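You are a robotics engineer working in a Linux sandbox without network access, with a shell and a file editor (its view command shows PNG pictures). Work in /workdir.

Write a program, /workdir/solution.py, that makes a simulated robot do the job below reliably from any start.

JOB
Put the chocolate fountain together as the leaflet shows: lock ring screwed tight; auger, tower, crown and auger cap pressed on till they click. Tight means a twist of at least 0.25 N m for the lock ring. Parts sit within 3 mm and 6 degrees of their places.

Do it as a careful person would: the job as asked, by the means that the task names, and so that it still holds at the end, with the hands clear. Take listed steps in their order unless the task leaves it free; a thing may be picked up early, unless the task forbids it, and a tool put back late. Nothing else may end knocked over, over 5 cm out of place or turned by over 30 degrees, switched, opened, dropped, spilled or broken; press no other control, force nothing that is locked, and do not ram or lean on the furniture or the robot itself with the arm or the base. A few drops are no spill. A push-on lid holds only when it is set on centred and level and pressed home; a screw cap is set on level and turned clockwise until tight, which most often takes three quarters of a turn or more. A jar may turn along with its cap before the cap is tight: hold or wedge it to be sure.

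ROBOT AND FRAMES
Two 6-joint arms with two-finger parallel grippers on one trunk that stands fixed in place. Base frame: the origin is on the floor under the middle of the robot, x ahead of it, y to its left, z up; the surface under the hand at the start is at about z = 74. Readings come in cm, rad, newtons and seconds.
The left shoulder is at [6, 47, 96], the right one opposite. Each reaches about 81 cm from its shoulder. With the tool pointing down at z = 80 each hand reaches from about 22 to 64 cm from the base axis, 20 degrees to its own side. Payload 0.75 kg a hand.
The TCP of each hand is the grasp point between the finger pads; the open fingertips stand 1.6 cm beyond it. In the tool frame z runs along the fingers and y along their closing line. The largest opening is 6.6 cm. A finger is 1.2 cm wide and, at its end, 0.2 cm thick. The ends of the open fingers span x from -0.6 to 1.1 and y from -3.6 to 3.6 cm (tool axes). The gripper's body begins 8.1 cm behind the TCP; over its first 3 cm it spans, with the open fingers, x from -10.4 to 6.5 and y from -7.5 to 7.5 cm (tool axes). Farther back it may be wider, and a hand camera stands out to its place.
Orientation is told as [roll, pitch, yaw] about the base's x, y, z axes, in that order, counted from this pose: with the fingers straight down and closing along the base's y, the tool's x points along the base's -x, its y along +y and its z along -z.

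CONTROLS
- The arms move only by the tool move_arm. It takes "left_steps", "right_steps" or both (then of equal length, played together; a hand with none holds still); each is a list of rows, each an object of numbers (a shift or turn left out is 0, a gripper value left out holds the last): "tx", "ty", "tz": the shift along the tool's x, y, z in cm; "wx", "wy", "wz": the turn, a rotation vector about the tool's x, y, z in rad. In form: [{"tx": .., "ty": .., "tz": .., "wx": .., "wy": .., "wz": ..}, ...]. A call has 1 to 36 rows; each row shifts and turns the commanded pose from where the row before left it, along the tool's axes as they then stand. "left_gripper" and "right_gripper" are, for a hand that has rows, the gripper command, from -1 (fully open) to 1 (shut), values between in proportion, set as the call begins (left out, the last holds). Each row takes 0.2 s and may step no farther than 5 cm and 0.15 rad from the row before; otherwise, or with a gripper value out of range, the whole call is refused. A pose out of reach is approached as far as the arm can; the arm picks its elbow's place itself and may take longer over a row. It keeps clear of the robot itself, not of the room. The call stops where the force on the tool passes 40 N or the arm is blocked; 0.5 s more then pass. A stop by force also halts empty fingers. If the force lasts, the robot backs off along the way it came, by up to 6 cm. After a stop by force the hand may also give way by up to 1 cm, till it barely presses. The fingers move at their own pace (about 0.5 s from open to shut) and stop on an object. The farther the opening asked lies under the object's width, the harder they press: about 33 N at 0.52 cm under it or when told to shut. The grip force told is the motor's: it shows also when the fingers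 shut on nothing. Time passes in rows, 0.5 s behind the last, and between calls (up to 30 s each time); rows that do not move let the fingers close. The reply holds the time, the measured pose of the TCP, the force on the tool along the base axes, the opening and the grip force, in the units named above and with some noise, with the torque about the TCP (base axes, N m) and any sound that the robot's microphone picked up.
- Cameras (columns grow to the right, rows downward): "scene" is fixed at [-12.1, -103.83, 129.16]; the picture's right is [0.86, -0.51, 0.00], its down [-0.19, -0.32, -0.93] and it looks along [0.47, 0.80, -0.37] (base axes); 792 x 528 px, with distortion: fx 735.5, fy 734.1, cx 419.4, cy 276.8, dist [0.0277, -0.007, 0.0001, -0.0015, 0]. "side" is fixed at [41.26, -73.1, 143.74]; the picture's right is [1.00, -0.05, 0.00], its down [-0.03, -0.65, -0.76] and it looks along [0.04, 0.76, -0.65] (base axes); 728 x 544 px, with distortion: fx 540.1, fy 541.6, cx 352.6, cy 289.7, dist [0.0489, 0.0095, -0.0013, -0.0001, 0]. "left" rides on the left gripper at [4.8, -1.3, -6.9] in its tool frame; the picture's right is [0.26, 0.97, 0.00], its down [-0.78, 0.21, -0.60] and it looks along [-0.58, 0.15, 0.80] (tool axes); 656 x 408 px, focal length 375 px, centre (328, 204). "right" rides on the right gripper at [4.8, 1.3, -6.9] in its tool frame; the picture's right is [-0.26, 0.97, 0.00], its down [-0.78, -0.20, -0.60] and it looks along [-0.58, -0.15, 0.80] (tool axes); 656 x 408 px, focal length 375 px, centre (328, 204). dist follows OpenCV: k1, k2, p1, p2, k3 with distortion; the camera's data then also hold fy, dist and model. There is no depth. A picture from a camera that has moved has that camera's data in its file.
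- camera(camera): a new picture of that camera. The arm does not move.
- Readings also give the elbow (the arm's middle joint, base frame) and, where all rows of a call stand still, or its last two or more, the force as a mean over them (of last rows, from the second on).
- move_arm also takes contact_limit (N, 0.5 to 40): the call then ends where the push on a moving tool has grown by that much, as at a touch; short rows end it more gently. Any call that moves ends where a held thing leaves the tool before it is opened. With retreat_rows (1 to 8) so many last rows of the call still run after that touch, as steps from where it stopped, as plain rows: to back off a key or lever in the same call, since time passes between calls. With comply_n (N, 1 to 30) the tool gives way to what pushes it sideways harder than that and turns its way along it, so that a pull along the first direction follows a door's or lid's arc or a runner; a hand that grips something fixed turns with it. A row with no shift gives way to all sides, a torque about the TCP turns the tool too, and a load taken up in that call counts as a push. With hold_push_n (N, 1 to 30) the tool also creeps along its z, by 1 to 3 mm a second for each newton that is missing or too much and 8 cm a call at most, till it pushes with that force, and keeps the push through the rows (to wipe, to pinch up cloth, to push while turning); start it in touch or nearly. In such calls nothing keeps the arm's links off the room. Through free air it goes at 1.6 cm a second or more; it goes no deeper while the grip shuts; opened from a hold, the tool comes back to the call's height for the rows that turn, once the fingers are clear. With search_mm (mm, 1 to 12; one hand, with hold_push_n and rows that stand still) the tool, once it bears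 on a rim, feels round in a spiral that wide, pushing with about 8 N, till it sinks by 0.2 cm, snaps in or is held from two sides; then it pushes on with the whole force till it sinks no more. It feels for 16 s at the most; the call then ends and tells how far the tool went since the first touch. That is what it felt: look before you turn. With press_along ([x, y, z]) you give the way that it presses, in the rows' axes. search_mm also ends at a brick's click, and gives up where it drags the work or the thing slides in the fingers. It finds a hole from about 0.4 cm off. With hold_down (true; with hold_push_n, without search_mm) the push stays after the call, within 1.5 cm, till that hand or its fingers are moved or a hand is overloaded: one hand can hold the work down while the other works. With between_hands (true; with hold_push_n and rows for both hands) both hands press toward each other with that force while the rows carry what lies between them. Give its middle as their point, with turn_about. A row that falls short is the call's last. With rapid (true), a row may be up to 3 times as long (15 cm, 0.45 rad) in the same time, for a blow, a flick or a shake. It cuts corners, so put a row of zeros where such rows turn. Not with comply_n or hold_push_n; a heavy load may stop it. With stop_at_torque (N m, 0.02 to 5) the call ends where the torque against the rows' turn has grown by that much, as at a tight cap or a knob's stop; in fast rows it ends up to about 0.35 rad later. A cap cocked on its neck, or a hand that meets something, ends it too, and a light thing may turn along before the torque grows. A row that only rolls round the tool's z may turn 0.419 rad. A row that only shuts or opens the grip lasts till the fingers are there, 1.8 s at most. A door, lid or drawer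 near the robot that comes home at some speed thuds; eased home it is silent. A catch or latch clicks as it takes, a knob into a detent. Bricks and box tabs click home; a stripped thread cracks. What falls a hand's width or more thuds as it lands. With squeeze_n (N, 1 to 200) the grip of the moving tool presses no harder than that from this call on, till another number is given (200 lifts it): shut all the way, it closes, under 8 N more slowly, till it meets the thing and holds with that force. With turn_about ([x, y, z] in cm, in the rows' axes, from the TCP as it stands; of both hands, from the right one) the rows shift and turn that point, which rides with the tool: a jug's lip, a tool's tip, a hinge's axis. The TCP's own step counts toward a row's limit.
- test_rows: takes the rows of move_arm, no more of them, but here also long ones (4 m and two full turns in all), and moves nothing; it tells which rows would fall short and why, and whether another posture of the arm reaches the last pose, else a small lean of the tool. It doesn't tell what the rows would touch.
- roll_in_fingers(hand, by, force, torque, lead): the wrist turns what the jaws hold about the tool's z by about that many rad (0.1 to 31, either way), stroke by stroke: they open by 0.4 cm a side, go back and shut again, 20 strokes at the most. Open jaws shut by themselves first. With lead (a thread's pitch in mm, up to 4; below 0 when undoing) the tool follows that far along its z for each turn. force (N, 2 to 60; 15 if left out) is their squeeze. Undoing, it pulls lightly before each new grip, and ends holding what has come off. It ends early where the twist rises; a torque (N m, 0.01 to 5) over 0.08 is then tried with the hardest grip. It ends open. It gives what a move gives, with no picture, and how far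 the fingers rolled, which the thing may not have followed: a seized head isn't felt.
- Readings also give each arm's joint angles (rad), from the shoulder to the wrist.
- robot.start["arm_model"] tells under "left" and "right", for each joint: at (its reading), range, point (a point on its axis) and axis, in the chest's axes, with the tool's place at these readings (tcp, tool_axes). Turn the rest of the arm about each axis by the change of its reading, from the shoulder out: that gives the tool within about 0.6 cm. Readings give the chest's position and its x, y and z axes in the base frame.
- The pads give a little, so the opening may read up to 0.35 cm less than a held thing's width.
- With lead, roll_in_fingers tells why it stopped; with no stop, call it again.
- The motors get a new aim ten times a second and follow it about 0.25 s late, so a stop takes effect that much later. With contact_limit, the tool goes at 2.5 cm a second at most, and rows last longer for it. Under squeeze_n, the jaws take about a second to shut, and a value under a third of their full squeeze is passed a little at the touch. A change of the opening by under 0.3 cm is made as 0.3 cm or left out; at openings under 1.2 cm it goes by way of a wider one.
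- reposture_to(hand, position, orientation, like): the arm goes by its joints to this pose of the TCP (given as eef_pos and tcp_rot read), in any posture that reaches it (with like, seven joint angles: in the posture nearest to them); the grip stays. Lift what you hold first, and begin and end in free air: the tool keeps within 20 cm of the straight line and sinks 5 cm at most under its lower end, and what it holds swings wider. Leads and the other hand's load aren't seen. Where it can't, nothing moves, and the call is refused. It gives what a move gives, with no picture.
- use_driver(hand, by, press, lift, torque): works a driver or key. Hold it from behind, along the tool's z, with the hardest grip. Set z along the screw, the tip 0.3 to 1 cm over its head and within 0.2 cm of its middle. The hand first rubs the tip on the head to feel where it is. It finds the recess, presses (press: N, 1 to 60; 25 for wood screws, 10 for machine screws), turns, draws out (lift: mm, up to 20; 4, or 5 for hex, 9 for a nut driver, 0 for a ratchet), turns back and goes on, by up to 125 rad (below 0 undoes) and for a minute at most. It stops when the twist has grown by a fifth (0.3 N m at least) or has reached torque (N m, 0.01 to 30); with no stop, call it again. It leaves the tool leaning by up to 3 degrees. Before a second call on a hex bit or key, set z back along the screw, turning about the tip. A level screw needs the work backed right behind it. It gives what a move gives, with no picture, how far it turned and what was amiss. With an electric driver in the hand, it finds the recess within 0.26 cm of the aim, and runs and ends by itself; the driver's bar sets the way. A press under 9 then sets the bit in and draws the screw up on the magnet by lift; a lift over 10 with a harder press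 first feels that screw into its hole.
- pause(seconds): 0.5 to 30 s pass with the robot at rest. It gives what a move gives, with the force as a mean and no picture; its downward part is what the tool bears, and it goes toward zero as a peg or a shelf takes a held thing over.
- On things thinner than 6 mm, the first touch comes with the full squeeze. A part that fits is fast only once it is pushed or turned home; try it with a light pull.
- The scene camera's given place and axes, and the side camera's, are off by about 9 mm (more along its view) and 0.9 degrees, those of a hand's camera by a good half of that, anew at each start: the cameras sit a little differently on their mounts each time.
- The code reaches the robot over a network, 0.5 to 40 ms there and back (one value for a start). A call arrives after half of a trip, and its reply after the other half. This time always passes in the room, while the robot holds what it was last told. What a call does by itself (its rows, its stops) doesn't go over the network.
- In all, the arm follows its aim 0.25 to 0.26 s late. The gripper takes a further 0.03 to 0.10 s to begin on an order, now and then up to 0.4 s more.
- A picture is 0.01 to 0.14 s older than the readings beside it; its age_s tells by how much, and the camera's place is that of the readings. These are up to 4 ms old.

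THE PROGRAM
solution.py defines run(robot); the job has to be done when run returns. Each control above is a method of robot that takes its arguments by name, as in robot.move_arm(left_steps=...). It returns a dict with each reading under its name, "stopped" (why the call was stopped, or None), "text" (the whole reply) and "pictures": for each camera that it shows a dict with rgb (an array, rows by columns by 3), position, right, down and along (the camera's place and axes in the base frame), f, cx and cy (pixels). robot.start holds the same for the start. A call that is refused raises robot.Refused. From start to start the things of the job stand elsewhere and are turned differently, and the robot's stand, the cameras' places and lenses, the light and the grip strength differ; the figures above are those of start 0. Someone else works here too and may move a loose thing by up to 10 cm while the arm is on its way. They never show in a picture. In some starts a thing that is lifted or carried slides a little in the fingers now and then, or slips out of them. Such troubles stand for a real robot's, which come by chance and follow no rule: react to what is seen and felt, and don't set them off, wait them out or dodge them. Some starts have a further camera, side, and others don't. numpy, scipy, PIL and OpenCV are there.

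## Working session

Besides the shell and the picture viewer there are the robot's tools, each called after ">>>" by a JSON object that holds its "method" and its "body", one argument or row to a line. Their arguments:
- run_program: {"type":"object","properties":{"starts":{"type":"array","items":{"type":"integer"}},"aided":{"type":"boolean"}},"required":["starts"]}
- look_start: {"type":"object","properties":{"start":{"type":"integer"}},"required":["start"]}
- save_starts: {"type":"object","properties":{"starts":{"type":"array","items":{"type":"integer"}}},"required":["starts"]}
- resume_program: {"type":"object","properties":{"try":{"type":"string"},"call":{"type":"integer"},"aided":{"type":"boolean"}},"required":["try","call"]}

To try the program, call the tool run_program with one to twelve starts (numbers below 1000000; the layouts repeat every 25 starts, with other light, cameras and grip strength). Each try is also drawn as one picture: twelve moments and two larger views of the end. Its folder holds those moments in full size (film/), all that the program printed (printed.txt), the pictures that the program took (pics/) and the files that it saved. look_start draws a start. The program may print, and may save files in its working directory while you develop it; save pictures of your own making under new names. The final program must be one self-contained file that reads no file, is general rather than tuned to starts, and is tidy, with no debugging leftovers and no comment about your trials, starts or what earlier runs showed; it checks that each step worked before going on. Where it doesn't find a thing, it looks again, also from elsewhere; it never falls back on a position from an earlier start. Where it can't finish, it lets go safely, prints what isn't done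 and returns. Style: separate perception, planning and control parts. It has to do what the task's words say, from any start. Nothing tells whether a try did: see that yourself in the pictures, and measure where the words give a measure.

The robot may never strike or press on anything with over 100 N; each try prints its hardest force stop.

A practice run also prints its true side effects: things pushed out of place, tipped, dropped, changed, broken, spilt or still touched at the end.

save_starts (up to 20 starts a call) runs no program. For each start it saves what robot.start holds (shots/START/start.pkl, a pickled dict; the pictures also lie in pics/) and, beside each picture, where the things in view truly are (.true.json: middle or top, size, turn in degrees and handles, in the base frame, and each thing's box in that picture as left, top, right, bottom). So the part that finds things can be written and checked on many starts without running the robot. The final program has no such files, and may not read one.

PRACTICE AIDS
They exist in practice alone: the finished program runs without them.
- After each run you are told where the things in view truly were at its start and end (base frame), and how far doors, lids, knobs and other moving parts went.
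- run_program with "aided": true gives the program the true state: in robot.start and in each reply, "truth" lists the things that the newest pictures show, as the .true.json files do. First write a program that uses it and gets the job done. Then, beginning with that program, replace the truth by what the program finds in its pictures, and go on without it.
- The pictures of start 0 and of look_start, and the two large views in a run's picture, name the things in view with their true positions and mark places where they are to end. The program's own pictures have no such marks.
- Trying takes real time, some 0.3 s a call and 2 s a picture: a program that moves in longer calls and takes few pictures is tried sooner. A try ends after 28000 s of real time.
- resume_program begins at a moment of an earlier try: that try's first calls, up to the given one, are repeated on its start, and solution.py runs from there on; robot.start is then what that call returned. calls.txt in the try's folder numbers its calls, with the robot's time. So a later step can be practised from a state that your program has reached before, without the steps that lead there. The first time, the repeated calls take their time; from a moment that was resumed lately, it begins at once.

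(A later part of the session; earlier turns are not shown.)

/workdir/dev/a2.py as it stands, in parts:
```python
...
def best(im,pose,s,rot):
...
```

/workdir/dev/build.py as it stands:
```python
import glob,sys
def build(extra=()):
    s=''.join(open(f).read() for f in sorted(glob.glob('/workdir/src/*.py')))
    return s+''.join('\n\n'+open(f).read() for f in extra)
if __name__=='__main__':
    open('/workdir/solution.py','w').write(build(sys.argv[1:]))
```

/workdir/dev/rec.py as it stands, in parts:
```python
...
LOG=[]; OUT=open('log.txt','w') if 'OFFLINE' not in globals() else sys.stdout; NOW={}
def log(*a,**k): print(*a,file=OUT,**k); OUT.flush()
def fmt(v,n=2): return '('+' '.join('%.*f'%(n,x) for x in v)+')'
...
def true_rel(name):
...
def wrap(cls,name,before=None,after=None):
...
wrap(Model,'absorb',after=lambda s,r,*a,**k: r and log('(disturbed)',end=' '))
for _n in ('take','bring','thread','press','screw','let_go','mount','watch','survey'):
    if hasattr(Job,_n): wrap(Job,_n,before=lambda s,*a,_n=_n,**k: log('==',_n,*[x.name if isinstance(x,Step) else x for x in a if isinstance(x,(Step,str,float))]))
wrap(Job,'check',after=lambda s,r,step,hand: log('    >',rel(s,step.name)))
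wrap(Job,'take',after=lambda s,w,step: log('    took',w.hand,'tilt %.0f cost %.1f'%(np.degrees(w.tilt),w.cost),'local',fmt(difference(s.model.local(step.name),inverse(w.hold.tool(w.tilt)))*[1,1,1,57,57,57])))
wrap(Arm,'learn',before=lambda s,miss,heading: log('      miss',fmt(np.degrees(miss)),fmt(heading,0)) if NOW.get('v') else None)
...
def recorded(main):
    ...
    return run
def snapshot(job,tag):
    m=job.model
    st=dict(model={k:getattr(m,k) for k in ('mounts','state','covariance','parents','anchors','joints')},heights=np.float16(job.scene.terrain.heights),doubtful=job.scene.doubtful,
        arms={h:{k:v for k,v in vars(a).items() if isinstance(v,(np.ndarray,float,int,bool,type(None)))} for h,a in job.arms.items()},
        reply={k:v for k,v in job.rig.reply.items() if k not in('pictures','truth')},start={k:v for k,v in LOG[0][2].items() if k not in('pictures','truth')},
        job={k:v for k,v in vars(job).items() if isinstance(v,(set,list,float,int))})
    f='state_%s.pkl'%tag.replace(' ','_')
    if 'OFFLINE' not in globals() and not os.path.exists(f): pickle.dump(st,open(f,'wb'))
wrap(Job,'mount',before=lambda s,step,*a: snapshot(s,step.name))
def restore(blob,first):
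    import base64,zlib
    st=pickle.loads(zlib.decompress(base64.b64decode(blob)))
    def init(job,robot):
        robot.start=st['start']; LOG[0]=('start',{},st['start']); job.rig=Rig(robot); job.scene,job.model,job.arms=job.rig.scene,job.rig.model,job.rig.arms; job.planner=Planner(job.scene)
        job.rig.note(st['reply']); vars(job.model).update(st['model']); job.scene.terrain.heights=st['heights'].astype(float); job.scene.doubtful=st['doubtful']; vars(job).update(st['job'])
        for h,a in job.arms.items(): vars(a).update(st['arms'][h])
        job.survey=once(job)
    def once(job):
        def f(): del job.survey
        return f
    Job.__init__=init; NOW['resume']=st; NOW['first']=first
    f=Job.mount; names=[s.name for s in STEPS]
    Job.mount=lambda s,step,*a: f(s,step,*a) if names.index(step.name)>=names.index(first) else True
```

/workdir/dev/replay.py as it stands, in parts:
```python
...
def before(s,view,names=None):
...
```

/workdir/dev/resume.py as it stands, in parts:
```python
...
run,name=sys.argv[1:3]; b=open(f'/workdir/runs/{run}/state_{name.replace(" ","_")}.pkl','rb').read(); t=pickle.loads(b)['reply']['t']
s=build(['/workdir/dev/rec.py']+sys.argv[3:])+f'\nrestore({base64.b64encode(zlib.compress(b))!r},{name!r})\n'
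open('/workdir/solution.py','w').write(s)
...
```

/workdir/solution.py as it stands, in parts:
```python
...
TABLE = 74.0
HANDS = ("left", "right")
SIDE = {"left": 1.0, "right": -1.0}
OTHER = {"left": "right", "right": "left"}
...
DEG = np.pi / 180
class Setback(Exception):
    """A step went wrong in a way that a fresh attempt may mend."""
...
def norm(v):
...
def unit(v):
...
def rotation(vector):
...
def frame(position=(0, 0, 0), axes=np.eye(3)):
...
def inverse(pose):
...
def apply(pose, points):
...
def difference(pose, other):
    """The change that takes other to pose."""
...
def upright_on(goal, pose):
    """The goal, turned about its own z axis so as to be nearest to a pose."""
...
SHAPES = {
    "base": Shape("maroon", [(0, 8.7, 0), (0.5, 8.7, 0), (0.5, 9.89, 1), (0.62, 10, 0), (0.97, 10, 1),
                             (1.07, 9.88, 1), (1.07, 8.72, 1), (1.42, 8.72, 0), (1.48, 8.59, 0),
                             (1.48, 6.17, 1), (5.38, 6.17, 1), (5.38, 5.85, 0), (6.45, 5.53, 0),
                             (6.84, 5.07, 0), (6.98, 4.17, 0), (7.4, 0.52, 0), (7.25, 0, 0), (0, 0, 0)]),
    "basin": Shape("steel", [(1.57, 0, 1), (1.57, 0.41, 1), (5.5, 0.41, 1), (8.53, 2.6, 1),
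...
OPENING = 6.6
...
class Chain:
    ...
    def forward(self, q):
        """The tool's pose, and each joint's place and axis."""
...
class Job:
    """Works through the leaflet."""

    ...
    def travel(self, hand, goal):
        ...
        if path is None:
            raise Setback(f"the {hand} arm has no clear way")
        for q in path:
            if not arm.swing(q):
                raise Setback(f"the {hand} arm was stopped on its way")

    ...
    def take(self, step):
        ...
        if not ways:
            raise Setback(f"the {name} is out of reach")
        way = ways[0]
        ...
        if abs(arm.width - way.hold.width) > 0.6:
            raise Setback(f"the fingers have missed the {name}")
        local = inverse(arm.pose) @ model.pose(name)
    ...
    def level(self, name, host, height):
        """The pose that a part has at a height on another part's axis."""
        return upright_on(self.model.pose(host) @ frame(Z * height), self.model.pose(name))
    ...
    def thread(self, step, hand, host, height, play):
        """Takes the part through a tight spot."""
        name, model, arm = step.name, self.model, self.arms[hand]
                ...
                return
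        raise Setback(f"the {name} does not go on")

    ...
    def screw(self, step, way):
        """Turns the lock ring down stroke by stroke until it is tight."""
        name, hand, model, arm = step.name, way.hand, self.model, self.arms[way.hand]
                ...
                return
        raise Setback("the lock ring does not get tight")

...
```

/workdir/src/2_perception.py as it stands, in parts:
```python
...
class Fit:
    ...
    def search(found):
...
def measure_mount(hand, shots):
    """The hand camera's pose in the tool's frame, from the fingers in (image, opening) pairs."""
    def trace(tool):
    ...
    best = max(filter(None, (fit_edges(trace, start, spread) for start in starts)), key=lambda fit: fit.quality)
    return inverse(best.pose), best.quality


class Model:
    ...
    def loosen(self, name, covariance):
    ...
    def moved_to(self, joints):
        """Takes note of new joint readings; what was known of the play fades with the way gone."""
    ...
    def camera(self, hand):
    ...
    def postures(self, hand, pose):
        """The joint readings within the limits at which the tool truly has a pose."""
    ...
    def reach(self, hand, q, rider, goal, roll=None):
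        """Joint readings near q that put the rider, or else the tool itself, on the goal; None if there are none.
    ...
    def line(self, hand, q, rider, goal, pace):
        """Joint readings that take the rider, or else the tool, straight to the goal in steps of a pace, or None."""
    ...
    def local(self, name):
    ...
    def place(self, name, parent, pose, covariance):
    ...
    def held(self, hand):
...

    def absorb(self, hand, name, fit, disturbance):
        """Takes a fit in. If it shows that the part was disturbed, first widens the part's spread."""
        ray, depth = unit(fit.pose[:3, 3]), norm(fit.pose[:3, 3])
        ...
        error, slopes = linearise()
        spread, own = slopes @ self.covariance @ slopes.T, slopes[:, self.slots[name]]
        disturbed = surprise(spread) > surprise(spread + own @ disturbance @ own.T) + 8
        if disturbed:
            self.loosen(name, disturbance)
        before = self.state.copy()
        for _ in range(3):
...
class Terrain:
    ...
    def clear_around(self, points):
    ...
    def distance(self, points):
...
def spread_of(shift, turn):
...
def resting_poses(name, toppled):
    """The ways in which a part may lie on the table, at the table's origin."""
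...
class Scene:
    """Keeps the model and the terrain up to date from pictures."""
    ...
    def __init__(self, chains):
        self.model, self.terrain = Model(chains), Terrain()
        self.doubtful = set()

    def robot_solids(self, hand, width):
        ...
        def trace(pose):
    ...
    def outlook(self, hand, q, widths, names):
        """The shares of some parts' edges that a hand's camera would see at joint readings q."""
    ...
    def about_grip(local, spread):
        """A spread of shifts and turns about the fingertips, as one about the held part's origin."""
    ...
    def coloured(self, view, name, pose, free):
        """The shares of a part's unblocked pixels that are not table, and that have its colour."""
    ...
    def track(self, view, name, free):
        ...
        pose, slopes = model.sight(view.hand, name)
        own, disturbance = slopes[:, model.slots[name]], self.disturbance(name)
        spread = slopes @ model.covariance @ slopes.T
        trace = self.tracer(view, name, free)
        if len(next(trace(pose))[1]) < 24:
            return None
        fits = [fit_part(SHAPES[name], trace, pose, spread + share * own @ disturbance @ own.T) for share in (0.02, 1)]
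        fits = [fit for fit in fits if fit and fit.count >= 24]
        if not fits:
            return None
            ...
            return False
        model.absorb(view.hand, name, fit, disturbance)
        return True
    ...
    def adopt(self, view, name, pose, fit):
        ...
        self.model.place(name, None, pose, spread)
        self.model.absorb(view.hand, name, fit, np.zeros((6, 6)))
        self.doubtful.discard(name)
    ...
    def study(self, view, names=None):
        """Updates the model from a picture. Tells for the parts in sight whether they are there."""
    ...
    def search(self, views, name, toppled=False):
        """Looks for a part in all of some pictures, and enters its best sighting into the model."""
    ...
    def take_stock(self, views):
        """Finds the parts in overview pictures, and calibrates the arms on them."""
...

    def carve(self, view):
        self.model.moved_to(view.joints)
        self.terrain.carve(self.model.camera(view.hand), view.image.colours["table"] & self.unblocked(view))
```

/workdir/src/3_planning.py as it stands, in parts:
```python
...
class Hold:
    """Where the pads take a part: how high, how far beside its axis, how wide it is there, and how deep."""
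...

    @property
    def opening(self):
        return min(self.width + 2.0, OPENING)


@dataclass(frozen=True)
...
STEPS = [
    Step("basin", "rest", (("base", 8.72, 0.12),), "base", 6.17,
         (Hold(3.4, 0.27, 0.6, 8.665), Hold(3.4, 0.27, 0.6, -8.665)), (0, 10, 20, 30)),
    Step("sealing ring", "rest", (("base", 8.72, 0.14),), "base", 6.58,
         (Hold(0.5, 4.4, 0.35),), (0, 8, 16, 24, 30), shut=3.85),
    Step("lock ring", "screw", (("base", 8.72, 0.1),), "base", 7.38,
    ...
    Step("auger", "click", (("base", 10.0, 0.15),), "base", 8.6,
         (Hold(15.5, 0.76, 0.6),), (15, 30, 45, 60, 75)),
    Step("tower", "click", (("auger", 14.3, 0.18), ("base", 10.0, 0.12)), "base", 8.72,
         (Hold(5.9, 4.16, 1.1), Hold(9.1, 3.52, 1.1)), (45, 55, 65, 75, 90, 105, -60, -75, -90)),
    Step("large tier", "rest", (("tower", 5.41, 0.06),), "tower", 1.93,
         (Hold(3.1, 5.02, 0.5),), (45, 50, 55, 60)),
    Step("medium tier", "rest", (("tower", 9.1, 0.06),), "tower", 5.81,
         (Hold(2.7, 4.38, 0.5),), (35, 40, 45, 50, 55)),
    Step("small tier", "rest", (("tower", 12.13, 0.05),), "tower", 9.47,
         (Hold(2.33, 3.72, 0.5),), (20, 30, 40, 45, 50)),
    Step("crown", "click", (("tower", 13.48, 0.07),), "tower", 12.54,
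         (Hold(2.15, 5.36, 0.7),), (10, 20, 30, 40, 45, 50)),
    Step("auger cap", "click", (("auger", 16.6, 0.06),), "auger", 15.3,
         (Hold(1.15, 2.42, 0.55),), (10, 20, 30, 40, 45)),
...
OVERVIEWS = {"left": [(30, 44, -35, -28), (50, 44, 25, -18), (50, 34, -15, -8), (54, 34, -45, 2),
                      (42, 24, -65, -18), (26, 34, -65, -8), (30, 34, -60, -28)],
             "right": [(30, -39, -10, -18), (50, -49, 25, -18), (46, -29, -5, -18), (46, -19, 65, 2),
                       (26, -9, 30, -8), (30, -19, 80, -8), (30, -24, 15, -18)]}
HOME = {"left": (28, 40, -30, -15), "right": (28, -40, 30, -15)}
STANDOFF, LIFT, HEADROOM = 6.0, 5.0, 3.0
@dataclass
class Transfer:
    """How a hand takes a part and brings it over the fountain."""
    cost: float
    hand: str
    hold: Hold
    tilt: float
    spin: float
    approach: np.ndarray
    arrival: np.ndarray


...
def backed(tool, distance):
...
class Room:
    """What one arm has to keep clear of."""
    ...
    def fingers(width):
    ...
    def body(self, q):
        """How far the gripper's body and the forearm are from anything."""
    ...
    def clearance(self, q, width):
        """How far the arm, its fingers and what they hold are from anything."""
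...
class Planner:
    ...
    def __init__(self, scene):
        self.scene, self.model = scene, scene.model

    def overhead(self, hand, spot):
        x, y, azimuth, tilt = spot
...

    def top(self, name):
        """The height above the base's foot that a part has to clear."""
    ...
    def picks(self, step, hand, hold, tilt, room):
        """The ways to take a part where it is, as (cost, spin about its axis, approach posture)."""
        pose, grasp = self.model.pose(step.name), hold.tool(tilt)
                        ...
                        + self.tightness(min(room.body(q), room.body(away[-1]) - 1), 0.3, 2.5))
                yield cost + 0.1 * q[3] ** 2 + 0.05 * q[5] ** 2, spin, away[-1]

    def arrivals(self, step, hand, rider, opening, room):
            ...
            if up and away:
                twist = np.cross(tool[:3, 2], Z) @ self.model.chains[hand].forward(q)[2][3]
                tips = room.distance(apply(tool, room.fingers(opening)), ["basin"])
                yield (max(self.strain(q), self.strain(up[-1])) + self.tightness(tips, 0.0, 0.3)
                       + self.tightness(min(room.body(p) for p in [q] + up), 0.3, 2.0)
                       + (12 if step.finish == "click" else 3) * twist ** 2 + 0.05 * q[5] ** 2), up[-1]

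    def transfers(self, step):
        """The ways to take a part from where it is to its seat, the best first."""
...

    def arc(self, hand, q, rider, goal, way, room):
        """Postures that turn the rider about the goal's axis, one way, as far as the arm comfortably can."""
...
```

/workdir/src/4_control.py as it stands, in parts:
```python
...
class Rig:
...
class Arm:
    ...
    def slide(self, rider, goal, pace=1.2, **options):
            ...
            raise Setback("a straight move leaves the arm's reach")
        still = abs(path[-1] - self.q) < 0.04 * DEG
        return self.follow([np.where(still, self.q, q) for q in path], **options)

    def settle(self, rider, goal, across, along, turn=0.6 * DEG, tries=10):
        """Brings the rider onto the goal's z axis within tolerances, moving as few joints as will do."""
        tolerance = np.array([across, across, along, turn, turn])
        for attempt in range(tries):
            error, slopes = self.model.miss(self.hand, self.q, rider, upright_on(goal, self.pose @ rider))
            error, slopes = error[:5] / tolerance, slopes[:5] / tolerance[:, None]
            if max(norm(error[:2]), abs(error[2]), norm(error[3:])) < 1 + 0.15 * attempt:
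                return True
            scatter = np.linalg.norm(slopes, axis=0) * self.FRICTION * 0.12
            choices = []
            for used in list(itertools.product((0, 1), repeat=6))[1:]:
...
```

```bash
cd /workdir; cp -r src src_v1; python - <<'E'
import re
def sub(f,a,b,n=1):
    s=open(f).read(); assert s.count(a)>=1,(f,a); open(f,'w').write(s.replace(a,b) if n==0 else s.replace(a,b,n))
P='src/2_perception.py'
# disturbances of fixed parts are the base's
sub(P,'''    def absorb(self, hand, name, fit, disturbance):
        """Takes a fit in. If it shows that the part was disturbed, first widens the part's spread."""''',
'''    def absorb(self, hand, name, fit, loose, disturbance):
        """Takes a fit in. If it shows a disturbance, first widens the spread of the loose part that has moved."""''')
sub(P,"spread, own = slopes @ self.covariance @ slopes.T, slopes[:, self.slots[name]]","spread, own = slopes @ self.covariance @ slopes.T, slopes[:, self.slots[loose]]")
sub(P,"            self.loosen(name, disturbance)\n","            self.loosen(loose, disturbance)\n")
sub(P,'''        self.doubtful = set()
''','''        self.doubtful, self.fallen, self.fixed = set(), set(), []
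''')
sub(P,'''        own, disturbance = slopes[:, model.slots[name]], self.disturbance(name)
''','''        loose = "base" if name in self.fixed else name
        own, disturbance = slopes[:, model.slots[loose]], self.disturbance(loose)
''')
sub(P,'''        if len(next(trace(pose))[1]) < 24:
            return None
''','''        if len(next(trace(pose))[1]) < 24:
            return None
        if model.parents[name] is None and name != "auger" and self.coloured(view, name, pose, free)[0] < 0.2:
            self.doubtful.add(name)
''')
sub(P,"model.absorb(view.hand, name, fit, disturbance)","model.absorb(view.hand, name, fit, loose, disturbance)")
sub(P,"self.model.absorb(view.hand, name, fit, np.zeros((6, 6)))","self.model.absorb(view.hand, name, fit, name, np.zeros((6, 6)))")
sub(P,'''    def carve(self, view):
        self.model.moved_to''','''    def lose(self, name):
        """Notes that a part has left the fingers."""
        self.model.place(name, None, frame([*self.model.pose(name)[:2, 3], TABLE]), spread_of(0.5, 0.02))
        self.doubtful.add(name)
        self.fallen.add(name)

    def fix(self, name, pose):
        """Notes that a part sits in its place on the fountain."""
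        self.model.place(name, "base", pose, spread_of(0.05, 0.004))
        self.fixed.append(name)

    def carve(self, view):
        self.model.moved_to''')
Q='src/3_planning.py'
sub(Q,'"base", 8.72,\n         (Hold(5.9','"base", 8.8,\n         (Hold(5.9')
sub(Q,'"tower", 1.93','"tower", 1.96'); sub(Q,'"tower", 5.81','"tower", 5.85'); sub(Q,'"tower", 9.47','"tower", 9.54'); sub(Q,'"tower", 12.54','"tower", 12.58'); sub(Q,'"auger", 15.3','"auger", 15.55')
sub(Q,"(15, 30, 45, 60, 75))","(15, 30, 45, 60, 75, 90))")
sub(Q,'''class Transfer:
    """How a hand takes a part and brings it over the fountain."""
    cost: float
    hand: str
    hold: Hold
    tilt: float
    spin: float
    approach: np.ndarray
    arrival: np.ndarray
''','''class Grasp:
    """How a hand takes a part: turned by spin about the part's axis, and coming from an approach posture."""
    cost: float
    hand: str
    hold: Hold
    tilt: float
    spin: float
    posture: np.ndarray
    approach: np.ndarray

    @property
    def rider(self):
        """The part's pose in the tool's frame."""
        return inverse(self.hold.tool(self.tilt))
''')
sub(Q,'''"""The ways to take a part where it is, as (cost, spin about its axis, approach posture)."""''','''"""The ways to take a part where it is."""''')
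sub(Q,"                yield cost + 0.1 * q[3] ** 2 + 0.05 * q[5] ** 2, spin, away[-1]\n","                yield Grasp(cost + 0.1 * q[3] ** 2 + 0.05 * q[5] ** 2, hand, hold, tilt, spin, q, away[-1])\n")
sub(Q,'''                twist = np.cross(tool[:3, 2], Z) @ self.model.chains[hand].forward(q)[2][3]
''','')
sub(Q,'''+ (12 if step.finish == "click" else 3) * twist ** 2 + 0.05 * q[5] ** 2), up[-1]''','''+ self.weakness(step, hand, q) + 0.05 * q[5] ** 2), up[-1]''')
sub(Q,'''    def top(self, name):''','''    def weakness(self, step, hand, q):
        """A cost for postures in which a downward push bears on the forearm's soft roll joint."""
        tool, _, axes = self.model.chains[hand].forward(q)
        return (12 if step.finish == "click" else 3) * (np.cross(tool[:3, 2], Z) @ axes[3]) ** 2

    def top(self, name):''')
s=open(Q).read(); a=s.index("    def transfers(self, step):"); b=s.index("    def arc(self")
s=s[:a]+'''    def grasps(self, step):
        """The ways to take a part and to finish its step, the best first."""
        found, on_fountain = [], self.model.parents[step.name] == "base"
        for hand in HANDS:
            room, free = Room(self.scene, hand), Room(self.scene, hand, without=[step.name])
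            for hold, tilt in itertools.product(step.holds, np.radians(step.tilts)):
                grasp = min(self.picks(step, hand, hold, tilt, room), default=None,
                            key=lambda grasp: grasp.cost + on_fountain * self.weakness(step, hand, grasp.posture))
                if grasp is None or grasp.cost == np.inf:
                    continue
                if not on_fountain:
                    grasp.cost += min((cost for cost, _ in self.arrivals(step, hand, grasp.rider, hold.opening, free)),
                                      default=np.inf)
                elif step.finish == "screw":
                    pose = spun(self.model.pose(step.name), grasp.spin)
                    grasp.cost += 60 / (1 + sum(len(self.arc(hand, grasp.posture, grasp.rider, pose, way, free))
                                                for way in (1, -1)))
                else:
                    grasp.cost += self.weakness(step, hand, grasp.posture)
                grasp.cost += 1.5 * self.failures.count((step.name, hand, hold, tilt))
                found.append(grasp)
        return sorted((grasp for grasp in found if grasp.cost < np.inf), key=lambda grasp: grasp.cost)

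    def free_places(self, hand, room):
        """Where a hand can put down what it holds, nearest first, as (resting pose, posture above it)."""
        name = self.model.held(hand)
        rider, rests = self.model.local(name), resting_poses(name, False)[::3]
        spots = np.mgrid[30:60:4, -42:56:4, 0:1].reshape(3, -1).T
        wanted = (self.model.pose(name)[:3, 3] + [42, 30 * SIDE[hand], 0]) / 2
        for spot in spots[np.argsort(np.linalg.norm(spots - wanted, axis=1))]:
            options = []
            for rest in (shifted(rest, spot) for rest in rests):
                if room.distance(apply(rest, SHAPES[name].surface), table=False) < 3.5:
                    continue
                for pose in (spun(rest, spin) for spin in np.arange(24) * 15 * DEG):
                    tool = pose @ inverse(rider)
                    q = self.posture(hand, rider, pose) if tool[2, 2] < -0.3 and abs(tool[2, 1]) < 0.2 else None
                    up = q is not None and room.body(q) > 1 and self.model.line(hand, q, None, shifted(tool, Z * LIFT), LIFT)
                    if up:
                        options.append((self.strain(q) + 0.1 * q[3] ** 2, pose, up[-1]))
            if options:
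                yield min(options, key=lambda option: option[0])[1:]

'''+s[b:]
s=s.replace("        self.scene, self.model = scene, scene.model\n","        self.scene, self.model = scene, scene.model\n        self.failures = []\n")
open(Q,'w').write(s)
C='src/4_control.py'
sub(C,'''        still = abs(path[-1] - self.q) < 0.04 * DEG
        return self.follow([np.where(still, self.q, q) for q in path], **options)
''','''        still = abs(path[-1] - self.q) < 0.04 * DEG
        if not self.follow([np.where(still, self.q, q) for q in path], **options):
            raise Setback(f"the {self.hand} arm was stopped")

    def sweep(self, rider, goal):
        """Works a part that bears on a rim through the middle of its goal, and round about it."""
        toward = unit((goal[:3, 3] - (self.pose @ rider)[:3, 3]) * [1, 1, 0] + 1e-6)
        shifts = ([reach * toward for reach in np.arange(-0.1, 0.4, 0.08)]
                  + [rotation(angle * Z) @ toward * (0.4 - 0.025 * angle) for angle in np.arange(0.6, 13, 0.6)])
        path = [self.model.reach(self.hand, self.q, rider, shifted(goal, shift)) for shift in shifts]
        if not self.follow([q for q in path if q is not None], free=False):
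            raise Setback(f"the {self.hand} arm was stopped")
''')
sub(C,"turn=0.6 * DEG, tries=10","turn=0.6 * DEG, tries=5")
sub(C,'''    @property
    def force(self):
        return np.array(self.rig.reply[self.hand + "_contact_force"])
''','''    @property
    def loaded(self):
        """Whether the fingers press on something."""
        return self.width > 0.1 and self.rig.reply[self.hand + "_finger_force"] > 0.7
''')
E
cat > src/5_job.py <<'E'


# ======================================================================================
# The job
# ======================================================================================

class Scout:
    """Takes the arms about the room and looks with their cameras."""

    def __init__(self, rig, planner):
        self.rig, self.planner = rig, planner
        self.scene, self.model, self.arms = rig.scene, rig.model, rig.arms

    def feel(self):
        """Notices a part that has left the fingers."""
        for hand, arm in self.arms.items():
            name = self.model.held(hand)
            if name and not arm.loaded:
                self.scene.lose(name)
                raise Setback(f"the {name} has slipped out of the fingers")

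    def look(self, hand, names=None):
        self.feel()
        return self.scene.study(self.rig.view(hand), names)

    def room(self, hand, **options):
        return Room(self.scene, hand, [self.arms[OTHER[hand]].q], **options)

    def visit(self, hand, goal):
        """Takes an arm to a posture, if there is a clear way."""
        arm = self.arms[hand]
        path = self.planner.route(hand, arm.q, goal, arm.width, self.room(hand)) if abs(goal - arm.q).max() > 2 * DEG else []
        for q in path or []:
            arrived = arm.swing(q)
            self.feel()
            if not arrived:
                raise Setback(f"the {hand} arm was stopped on its way")
        return path is not None

    def travel(self, hand, goal):
        """Takes an arm to a posture, and the other out of its way if need be."""
        if self.visit(hand, goal):
            return
        if not self.model.held(OTHER[hand]):
            self.visit(OTHER[hand], self.planner.overhead(OTHER[hand], HOME[OTHER[hand]]))
        if not self.visit(hand, goal):
            raise Setback(f"the {hand} arm has no clear way")

    def go_home(self, hand):
        self.travel(hand, self.planner.overhead(hand, HOME[hand]))

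    def back_off(self, hand):
        """Draws an empty hand out from among the things."""
        arm = self.arms[hand]
        for goal in (backed(arm.pose, STANDOFF), shifted(arm.pose, Z * LIFT), backed(arm.pose, STANDOFF / 2)):
            if self.model.line(hand, arm.q, None, goal, 1.2):
                return arm.slide(None, goal, free=False)

    def survey(self):
        """Looks the table over, and calibrates the cameras and the arms on what they see."""
        views = []
        for hand in HANDS:
            self.arms[hand].swing(self.planner.overhead(hand, HOME[hand]))
        for hand in HANDS:
            for spot in OVERVIEWS[hand] + [HOME[hand]]:
                self.arms[hand].swing(self.planner.overhead(hand, spot))
                views.append(self.rig.view(hand))
            self.model.mounts[hand] = measure_mount(hand, [(view.image, view.widths[hand]) for view in views[-7::2]])
        self.scene.take_stock(views)
        self.model.moved_to(self.rig.joints)

    def vantages(self, target, distance, elevations):
        """Takes the empty hands in turn to places, well apart, from which they see a point."""
        hands, taken = [hand for hand in HANDS if not self.model.held(hand)], []
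        options = [(cost, hand, q, bearing) for hand in hands for cost, q, bearing
                   in self.planner.viewpoints(hand, target, distance, elevations, Room(self.scene, hand))]
        for _, hand, q, bearing in sorted(options, key=lambda option: option[0]):
            if all(np.cos(bearing - other) < 0.6 for other in taken) and self.approach(hand, q):
                taken.append(bearing)
                yield hand

    def approach(self, hand, q):
        """Takes an empty hand to a posture to look from, with the other one out of the way."""
        if not self.model.held(OTHER[hand]):
            self.go_home(OTHER[hand])
        self.arms[hand].grip(OPENING)
        return self.room(hand).clearance(q, OPENING) > 2 and self.visit(hand, q)

    def find(self, name):
        """Looks for a part round its last place, then all over the table. Tells whether it was found."""
        model, scene = self.model, self.scene
        nearby = self.vantages(model.pose(name)[:3, 3], 36, (62, 74, 86)) if name in model.parents else []
        all_over = (hand for hand in HANDS for spot in OVERVIEWS[hand] + [HOME[hand]]
                    if not model.held(hand) and self.approach(hand, self.planner.overhead(hand, spot)))
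        for hand in itertools.chain(itertools.islice(nearby, 3), all_over):
            view = self.rig.view(hand)
            scene.study(view, model.parents.keys() - {name})
            scene.carve(view)
            if any(scene.search([view], name, toppled) for toppled in {False, name in scene.fallen}):
                middle = apply(model.pose(name), SHAPES[name].middle)
                if any(self.look(eye).get(name) for eye in itertools.islice(self.vantages(middle, 28, (45, 60)), 2)):
                    scene.terrain.clear_around(apply(model.pose(name), SHAPES[name].inside))
                    return True
                scene.doubtful.add(name)
        return False

    def watch(self, hand, target, names, postures, unlike):
        """Takes a hand to where its camera best sees some parts, off a bearing and clear of the other arm's postures."""
        self.arms[hand].grip(OPENING)
        options = sorted(((cost + 2 * np.cos(bearing - unlike) ** 2, q) for cost, q, bearing
                          in self.planner.viewpoints(hand, target, 22, (14, 26, 38), Room(self.scene, hand, postures))),
                         key=lambda option: option[0])[:40]
        options.sort(key=lambda option: option[0] - 3 * np.sqrt(self.scene.outlook(hand, option[1], self.rig.widths, names)).sum())
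        if not any(self.visit(hand, q) for _, q in options[:6]):
            self.go_home(hand)


class Job:
    """Works through the leaflet."""

    HOVER, STRIDE, ATTEMPTS = 0.35, 2.0, 7

    def __init__(self, robot):
        self.rig = Rig(robot)
        self.scene, self.model, self.arms = self.rig.scene, self.rig.model, self.rig.arms
        self.planner = Planner(self.scene)
        self.scout = Scout(self.rig, self.planner)
        self.grasp, self.fastened = None, set()

    @property
    def arm(self):
        """The arm that works on the present part."""
        return self.arms[self.grasp.hand]

    # ---------------------------------------------------------------- where a part is

    def level(self, name, host, height):
        """The pose that a part has at a height on another part's axis."""
        return upright_on(self.model.pose(host) @ frame(Z * height), self.model.pose(name))

    def height(self, name, host):
        return (inverse(self.model.pose(host)) @ self.model.pose(name))[2, 3]

    def is_past(self, step, host, height):
        """Whether the part is on the fountain's axis and through a gate."""
        x, y, z = (inverse(self.model.pose(host)) @ self.model.pose(step.name))[:3, 3]
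        return np.hypot(x, y) < 0.6 and z < height - 0.3

    def is_seated(self, step):
        miss = difference(self.model.pose(step.name), self.level(step.name, step.host, step.seat))
        return norm(miss[:2]) < 0.3 and abs(miss[2]) < 0.27 and norm(miss[3:]) < 5 * DEG

    def check(self, step):
        """Looks at the part and the fountain with both cameras. Tells whether the part was seen."""
        name, fountain = step.name, ["base", *self.scene.fixed]
        for _ in range(2):
            verdicts = [self.scout.look(eye, [name] + fountain) for eye in (self.grasp.hand, OTHER[self.grasp.hand])]
            missed = [names[0] for names in ([name], fountain)
                      if {verdict.get(other) for verdict in verdicts for other in names} - {None} == {False}]
            if not missed:
                return any(verdict.get(name) for verdict in verdicts)
            for other in missed:
                self.model.loosen(other, 3 * self.scene.disturbance(other))
        self.scene.doubtful.update(other for other in missed if self.model.parents[other] not in HANDS)
        raise Setback(f"the {missed[-1]} is not where it should be")

    def watch(self, step, host, height, aside=0.0):
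        """Has the free hand watch a spot on the fountain's axis, square to the other camera or aside from that."""
        name, model, hand = step.name, self.model, self.grasp.hand
        descent = model.line(hand, self.arm.q, model.local(name), self.level(name, step.host, step.seat), 4) or []
        target = apply(model.pose(host), Z * (height + 1))
        heading = np.arctan2(*(target - model.camera(hand)[:3, 3])[1::-1])
        self.scout.watch(OTHER[hand], target, [name, host], [self.arm.q] + descent, heading + aside)

    # ---------------------------------------------------------------- taking and letting go

    def take(self, step):
        """Closes a hand on the part, wherever that is."""
        name, model, scout = step.name, self.model, self.scout
        grasps = self.planner.grasps(step)
        if not grasps:
            self.scene.doubtful.add(name)
            raise Setback(f"the {name} is out of reach")
        self.grasp = grasp = grasps[0]
        arm = self.arm
        self.planner.failures.append((name, grasp.hand, grasp.hold, grasp.tilt))
        scout.go_home(OTHER[grasp.hand])
        arm.grip(grasp.hold.opening)
        scout.travel(grasp.hand, grasp.approach)
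        for gap in (2.5, 0, None):
            doubts = set(self.scene.doubtful)
            if not scout.look(grasp.hand).get(name) and gap is not None:
                self.scene.doubtful.add(name)
            if self.scene.doubtful - doubts:
                self.planner.failures.pop()
                raise Setback(f"the {min(self.scene.doubtful - doubts)} is not where it was")
            goal = spun(model.pose(name), grasp.spin)
            if gap is not None:
                arm.slide(grasp.rider, shifted(goal, -gap * (goal @ inverse(grasp.rider))[:3, 2]))
        arm.settle(grasp.rider, goal, 0.12, 0.1, 1.2 * DEG, 4)
        arm.grip(step.shut)
        if not arm.loaded or abs(arm.width - grasp.hold.width) > 0.6:
            self.scene.doubtful.add(name)
            raise Setback(f"the fingers have missed the {name}")
        self.planner.failures.pop()
        pose = model.pose(name)
        model.place(name, grasp.hand, pose,
                    Scene.about_grip(inverse(arm.pose) @ pose, spread_of((0.15, 0.1, 0.15), (0.03, 0.05, 0.03))))

    def let_go(self, name, parent):
        pose = self.model.pose(name)
        self.arm.grip(self.grasp.hold.opening)
        self.model.place(name, parent, pose, spread_of((0.06, 0.06, 0.2), 0.015))
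        self.scout.back_off(self.grasp.hand)

    def put_down(self, name):
        """Takes the part off the fountain, if it is over it, and sets it on a free spot of the table."""
        model, arm, hand = self.model, self.arm, self.grasp.hand
        offset = model.pose(name)[:3, 3] - model.pose("base")[:3, 3]
        if norm(offset[:2]) < 3 and offset[2] < self.planner.top(name) + 1:
            arm.slide(model.local(name), shifted(model.pose(name), Z * (self.planner.top(name) + 2 - offset[2])), free=False)
        self.scout.go_home(OTHER[hand])
        for rest, above in itertools.islice(self.planner.free_places(hand, self.scout.room(hand)), 8):
            if self.scout.visit(hand, above):
                self.scout.look(hand, [name])
                arm.slide(model.local(name), shifted(upright_on(rest, model.pose(name)), -0.2 * Z), pace=0.6, free=False)
                self.scene.fallen.add(name)
                return self.let_go(name, None)
        raise Setback(f"there is no place to put the {name} down")

    # ---------------------------------------------------------------- putting a part on

    def bring(self, step):
        """Lifts the part and holds it over the fountain's axis."""
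        name, model, arm, hand = step.name, self.model, self.arm, self.grasp.hand
        arm.slide(None, shifted(arm.pose, Z * LIFT))
        self.scout.look(hand, [name])
        cost, arrival = min(self.planner.arrivals(step, hand, model.local(name), self.grasp.hold.opening, Room(self.scene, hand)),
                            key=lambda item: item[0], default=(np.inf, None))
        if cost == np.inf:
            raise Setback(f"the {name} sits awkwardly in the fingers")
        self.scout.travel(hand, arrival)
        self.watch(step, *step.gates[0][:2], aside=np.pi / 2)
        self.check(step)
        arm.slide(model.local(name), self.level(name, "base", self.planner.top(name) + 1))
        self.check(step)

    def lower(self, step, host, height):
        """Takes the part along the axis to a height, in strides, and backs up where it catches."""
        name, model, arm = step.name, self.model, self.arm
        for catches in range(4):
            arm.settle(model.local(name), self.level(name, host, self.height(name, host)), 0.15, 0.5, 1 * DEG, 3)
            while True:
                goal = max(height, self.height(name, host) - self.STRIDE)
                arm.slide(model.local(name), self.level(name, host, goal), pace=0.8)
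                self.scout.look(self.grasp.hand, [name, host])
                if self.height(name, host) > goal + 0.7:
                    break
                if goal == height:
                    return
            arm.slide(model.local(name), self.level(name, host, self.height(name, host) + 0.7), pace=0.8)
            self.check(step)
        raise Setback(f"the {name} catches on its way down")

    def thread(self, step, host, height, play):
        """Takes the part through a tight spot."""
        name, model, arm = step.name, self.model, self.arm
        for attempt in range(9):
            if attempt % 3 == 0:
                self.watch(step, host, height, aside=(0, 0.8, -0.8)[attempt // 3])
                self.check(step)
            self.lower(step, host, height + self.HOVER)
            for _ in range(2):
                self.check(step)
                arm.settle(model.local(name), self.level(name, host, height + self.HOVER), max(0.05, 0.4 * play), 0.15)
            arm.slide(model.local(name), self.level(name, host, height - 0.8), pace=0.3, free=False)
            self.check(step)
            if not self.is_past(step, host, height):
                arm.sweep(model.local(name), self.level(name, host, height - 0.7))
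                self.check(step)
            if self.is_past(step, host, height):
                return
            arm.slide(model.local(name), self.level(name, host, height + self.HOVER), pace=0.8, free=False)
        raise Setback(f"the {name} does not go on")

    def set_down(self, step):
        """Lowers a part onto its seat, and eases it home where it sticks."""
        name, model, arm = step.name, self.model, self.arm
        for attempt in range(4):
            if attempt:
                arm.sweep(model.local(name), self.level(name, step.host, step.seat - 0.3 * attempt))
            arm.slide(model.local(name), self.level(name, step.host, step.seat - 0.2), pace=0.5, free=False)
            self.check(step)
            if self.height(name, step.host) < step.seat + 0.2:
                return

    def press(self, step, clicks):
        """Pushes a part home, harder and harder, till there are more clicks than before."""
        name, model, arm = step.name, self.model, self.arm
        for attempt in range(3):
            if self.rig.clicks == clicks:
                arm.slide(model.local(name), self.level(name, step.host, step.seat), pace=0.3, free=False)
            point = apply(model.local(name), SHAPES[name].middle)
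            for force in (6, 11, 16, 20, 24, 28, 32)[:6 + attempt]:
                if self.rig.clicks > clicks or not arm.push(-Z * force, point):
                    break
            arm.relax()
            self.check(step)
            if self.rig.clicks > clicks:
                return
        raise Setback(f"the {name} does not click")

    def screw(self, step):
        """Turns the lock ring down stroke by stroke until it is tight."""
        name, model, arm, grasp = step.name, self.model, self.arm, self.grasp
        hand, room = grasp.hand, Room(self.scene, grasp.hand)

        def here():
            return self.level(name, "base", self.height(name, "base"))

        turning = [q for way in (1, -1) for q in self.planner.arc(hand, arm.q, grasp.rider, here(), way, room)[::-3]]
        self.scout.watch(OTHER[hand], here()[:3, 3], [name, "base"], [arm.q] + turning, 0.0)
        self.check(step)
        room = self.scout.room(hand)
        for _ in range(40):
            rider = model.local(name)
            stroke = self.planner.arc(hand, arm.q, rider, here(), -1, room)
            arm.push(-8 * Z, rider[:3, 3], rows=2)
            stopped = not arm.follow(stroke, free=False, lead=arm.lead(-8 * Z, rider[:3, 3]), stop_at_torque=0.2)
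            arm.relax()
            self.check(step)
            seated, rider, goal = stopped and self.height(name, "base") < step.seat + 0.15, model.local(name), here()
            arm.grip(grasp.hold.width + 1.3)
            back = self.planner.arc(hand, arm.q, grasp.rider, goal, 1, room)
            arm.follow(back[:len(back) // 2 + 2] if seated else back)
            arm.settle(grasp.rider, goal, 0.12, 0.12, 1 * DEG, 4)
            arm.grip(0)
            model.place(name, hand, upright_on(goal, arm.pose @ rider), spread_of(0.05, 0.01))
            if seated and arm.wrench(model.local(name), here()) > 0.38:
                return
        raise Setback("the lock ring does not get tight")

    # ---------------------------------------------------------------- the steps

    def mount(self, step):
        """Takes a step on from where its part is now."""
        name, model, scene = step.name, self.model, self.scene
        for other in [name, "base", *scene.doubtful]:
            if other not in model.parents or other in scene.doubtful:
                if not self.scout.find(other) and other in (name, "base"):
                    raise Setback(f"the {other} is nowhere to be seen")
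        while not (self.is_seated(step) and (step.finish == "rest" or name in self.fastened)):
            clicks, placed = self.rig.clicks, self.is_past(step, *step.gates[-1][:2])
            self.take(step)
            if model.parents[name] != "base" and not placed:
                self.bring(step)
            for gate in step.gates:
                if not self.is_past(step, *gate[:2]):
                    self.thread(step, *gate)
            if step.finish == "rest":
                self.set_down(step)
            elif step.finish == "click":
                self.press(step, clicks)
                self.fastened.add(name)
            elif placed:
                self.screw(step)
                self.fastened.add(name)
            self.let_go(name, "base")
            if not self.check(step) or (placed or step.finish != "screw") and not self.is_seated(step):
                raise Setback(f"the {name} does not sit right")
        scene.fix(name, self.level(name, step.host, step.seat))

    def recover(self, step):
        """Gets the hands free after a setback."""
        name, scout = step.name, self.scout
        if self.model.parents.get(name) in HANDS and not self.arm.loaded:
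            self.scene.lose(name)
        if self.model.parents.get(name) in HANDS:
            self.arm.relax()
            self.planner.failures.append((name, self.grasp.hand, self.grasp.hold, self.grasp.tilt))
            if self.is_past(step, *step.gates[-1][:2]):
                return self.let_go(name, "base")
            return self.put_down(name)
        for hand, arm in self.arms.items():
            if arm.width < OPENING - 0.2 or scout.room(hand).clearance(arm.q, arm.width) < 1.5:
                arm.grip(max(arm.width, self.grasp.hold.opening if self.grasp else OPENING))
                scout.back_off(hand)

    def accomplish(self, step):
        """Tries a step until it has worked. Tells whether it has."""
        for attempt in range(self.ATTEMPTS):
            try:
                if attempt:
                    self.recover(step)
                self.mount(step)
                return True
            except Setback as setback:
                print(f"{step.name}: {setback}")
        return False

    def withdraw(self, step):
        """Lets go of what is held, and takes both hands clear."""
        actions = [lambda: self.recover(step)] * 3 * (step.name not in self.scene.fixed)
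        for action in actions + [lambda hand=hand: self.scout.go_home(hand) for hand in HANDS]:
            try:
                action()
            except Setback as setback:
                print(setback)

    def run(self):
        self.scout.survey()
        for step in STEPS:
            if not self.accomplish(step):
                break
        self.withdraw(step)
        undone = [step.name for step in STEPS if step.name not in self.scene.fixed]
        print("Not put on: " + ", ".join(undone) if undone else "The fountain is put together.")


def run(robot):
    Job(robot).run()
E
python - <<'E'
def sub(f,a,b):
    s=open(f).read(); assert a in s,(f,a); open(f,'w').write(s.replace(a,b))
sub('/workdir/src/2_perception.py',"    return inverse(best.pose), best.quality\n","    return inverse(best.pose)\n")
R='/workdir/dev/rec.py'
sub(R,"""for _n in ('take','bring','thread','press','screw','let_go','mount','watch','survey'):
    if hasattr(Job,_n): wrap(Job,_n,""","""for _c,_n in [(Job,n) for n in ('take','bring','thread','press','screw','let_go','mount','set_down','recover','put_down','withdraw')]+[(Scout,n) for n in ('watch','survey','find')]+[(Arm,'sweep')]:
    wrap(_c,_n,""")
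sub(R,"after=lambda s,r,step,hand: log('    >'","after=lambda s,r,step: log('    >'")
sub(R,"after=lambda s,w,step: log('    took',w.hand,'tilt %.0f cost %.1f'%(np.degrees(w.tilt),w.cost),'local',fmt(difference(s.model.local(step.name),inverse(w.hold.tool(w.tilt)))*[1,1,1,57,57,57])))",
"after=lambda s,w,step: log('    took',(w:=s.grasp).hand,'tilt %.0f cost %.1f'%(np.degrees(w.tilt),w.cost)))\nwrap(Arm,'wrench',after=lambda s,r,*a: log('    WRENCH',r))\nwrap(Scene,'fix',before=lambda s,n,p: log('** FIXED',n,fmt(difference(s.model.pose(n),p)*[1,1,1,57,57,57]),true_rel(n),'t',LOG[-1][2]['t']))\n_print=print\ndef print(*a,**k):\n    _print(*a,**k)\n    if 'file' not in k: log('** SAID',*a)")
s=open(R).read(); a=s.index('def snapshot')
s=s[:a]+'''def snapshot(job,tag):
    m=job.model
    st=dict(model={k:getattr(m,k) for k in ('mounts','state','covariance','parents','anchors','joints')},heights=np.float16(job.scene.terrain.heights),
        scene={k:v for k,v in vars(job.scene).items() if isinstance(v,(set,list))},
        arms={h:{k:v for k,v in vars(a).items() if isinstance(v,(np.ndarray,float,int,bool,type(None)))} for h,a in job.arms.items()},
        reply={k:v for k,v in job.rig.reply.items() if k not in('pictures','truth')},start={k:v for k,v in LOG[0][2].items() if k not in('pictures','truth')},
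        job={k:v for k,v in vars(job).items() if isinstance(v,(set,list,float,int))})
    f='state_%s.pkl'%tag.replace(' ','_')
    if 'OFFLINE' not in globals() and not os.path.exists(f): pickle.dump(st,open(f,'wb'))
wrap(Job,'accomplish',before=lambda s,step,*a: snapshot(s,step.name))
def revive(st,robot):
    robot.start=st['start']; job=_init(robot)
    job.rig.note(st['reply']); vars(job.model).update(st['model']); job.scene.terrain.heights=st['heights'].astype(float); vars(job.scene).update(st['scene']); vars(job).update(st['job'])
    for h,a in job.arms.items(): vars(a).update(st['arms'][h])
    return job
_init=Job
def restore(blob,first):
    import base64,zlib
    st=pickle.loads(zlib.decompress(base64.b64decode(blob)))
    def make(robot): LOG[0]=('start',{},st['start']); return revive(st,robot)
    Scout.survey=lambda s: None
    f=Job.accomplish; names=[s.name for s in STEPS]
    Job.accomplish=lambda s,step,*a: f(s,step,*a) if names.index(step.name)>=names.index(first) else True
    globals()['Job']=make
run=recorded(run)
'''
open(R,'w').write(s)
E
cd dev; python build.py rec.py; cd ..; python -m pyflakes solution.py 2>&1 | head; python -c "
import ast;ast.parse(open('solution.py').read())"; grep -h "w 3\.[89]" runs/01[0-3]_start0/log.txt | awk '{print $(NF-1),$NF}' | sort | uniq -c | sort -rn | head -20 | tr '\n' ';'; grep -h " w 0\.[0-3]" runs/01[0-3]_start0/log.txt | awk '{print $(NF-1)}' | sort | uniq -c | head -20 | tr '\n' ';'
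```

```text
python3.13: No module named pyflakes
      3 3.87 1.4;      2 3.89 1.7;      2 3.87 1.8;      1 3.98 1.4;      1 3.91 1.5;      1 3.89 2.2;      1 3.89 2.1;      1 3.89 1.9;      1 3.89 1.8;      1 3.89 1.6;      1 3.89 1.5;      1 3.89 0.9;      1 3.87 1.6;      1 3.87 1.2;      1 3.87 1.1;      1 3.87 0.9;      3 0.22;     38 0.23;
```

```bash
cd /workdir; cat runs/01[0-9]_start0/log.txt | grep " w 6\.[56]" | awk '{for(i=1;i<=NF;i++) if($i=="w") print $(i+2)}' | sort -n | uniq -c | tr '\n' ';'; echo; grep -h "w 3\.[89]" runs/013_start0/log.txt | head -30 | awk '{for(i=1;i<=NF;i++) if($i=="w") printf "%s/%s ", $(i+1),$(i+2)}'; sed -i 's/"_finger_force"\] > 0.7/"_finger_force"] > 0.5/' src/4_control.py; cd dev; python build.py rec.py
```

```text
     55 0.0;     65 0.1;      6 0.2;
3.91/1.5 3.89/1.6 3.89/2.2 3.87/0.9 3.87/1.2 3.87/1.4 3.87/1.6 3.87/1.8 3.87/1.4 3.87/1.4 3.87/1.1 3.87/1.8 
```

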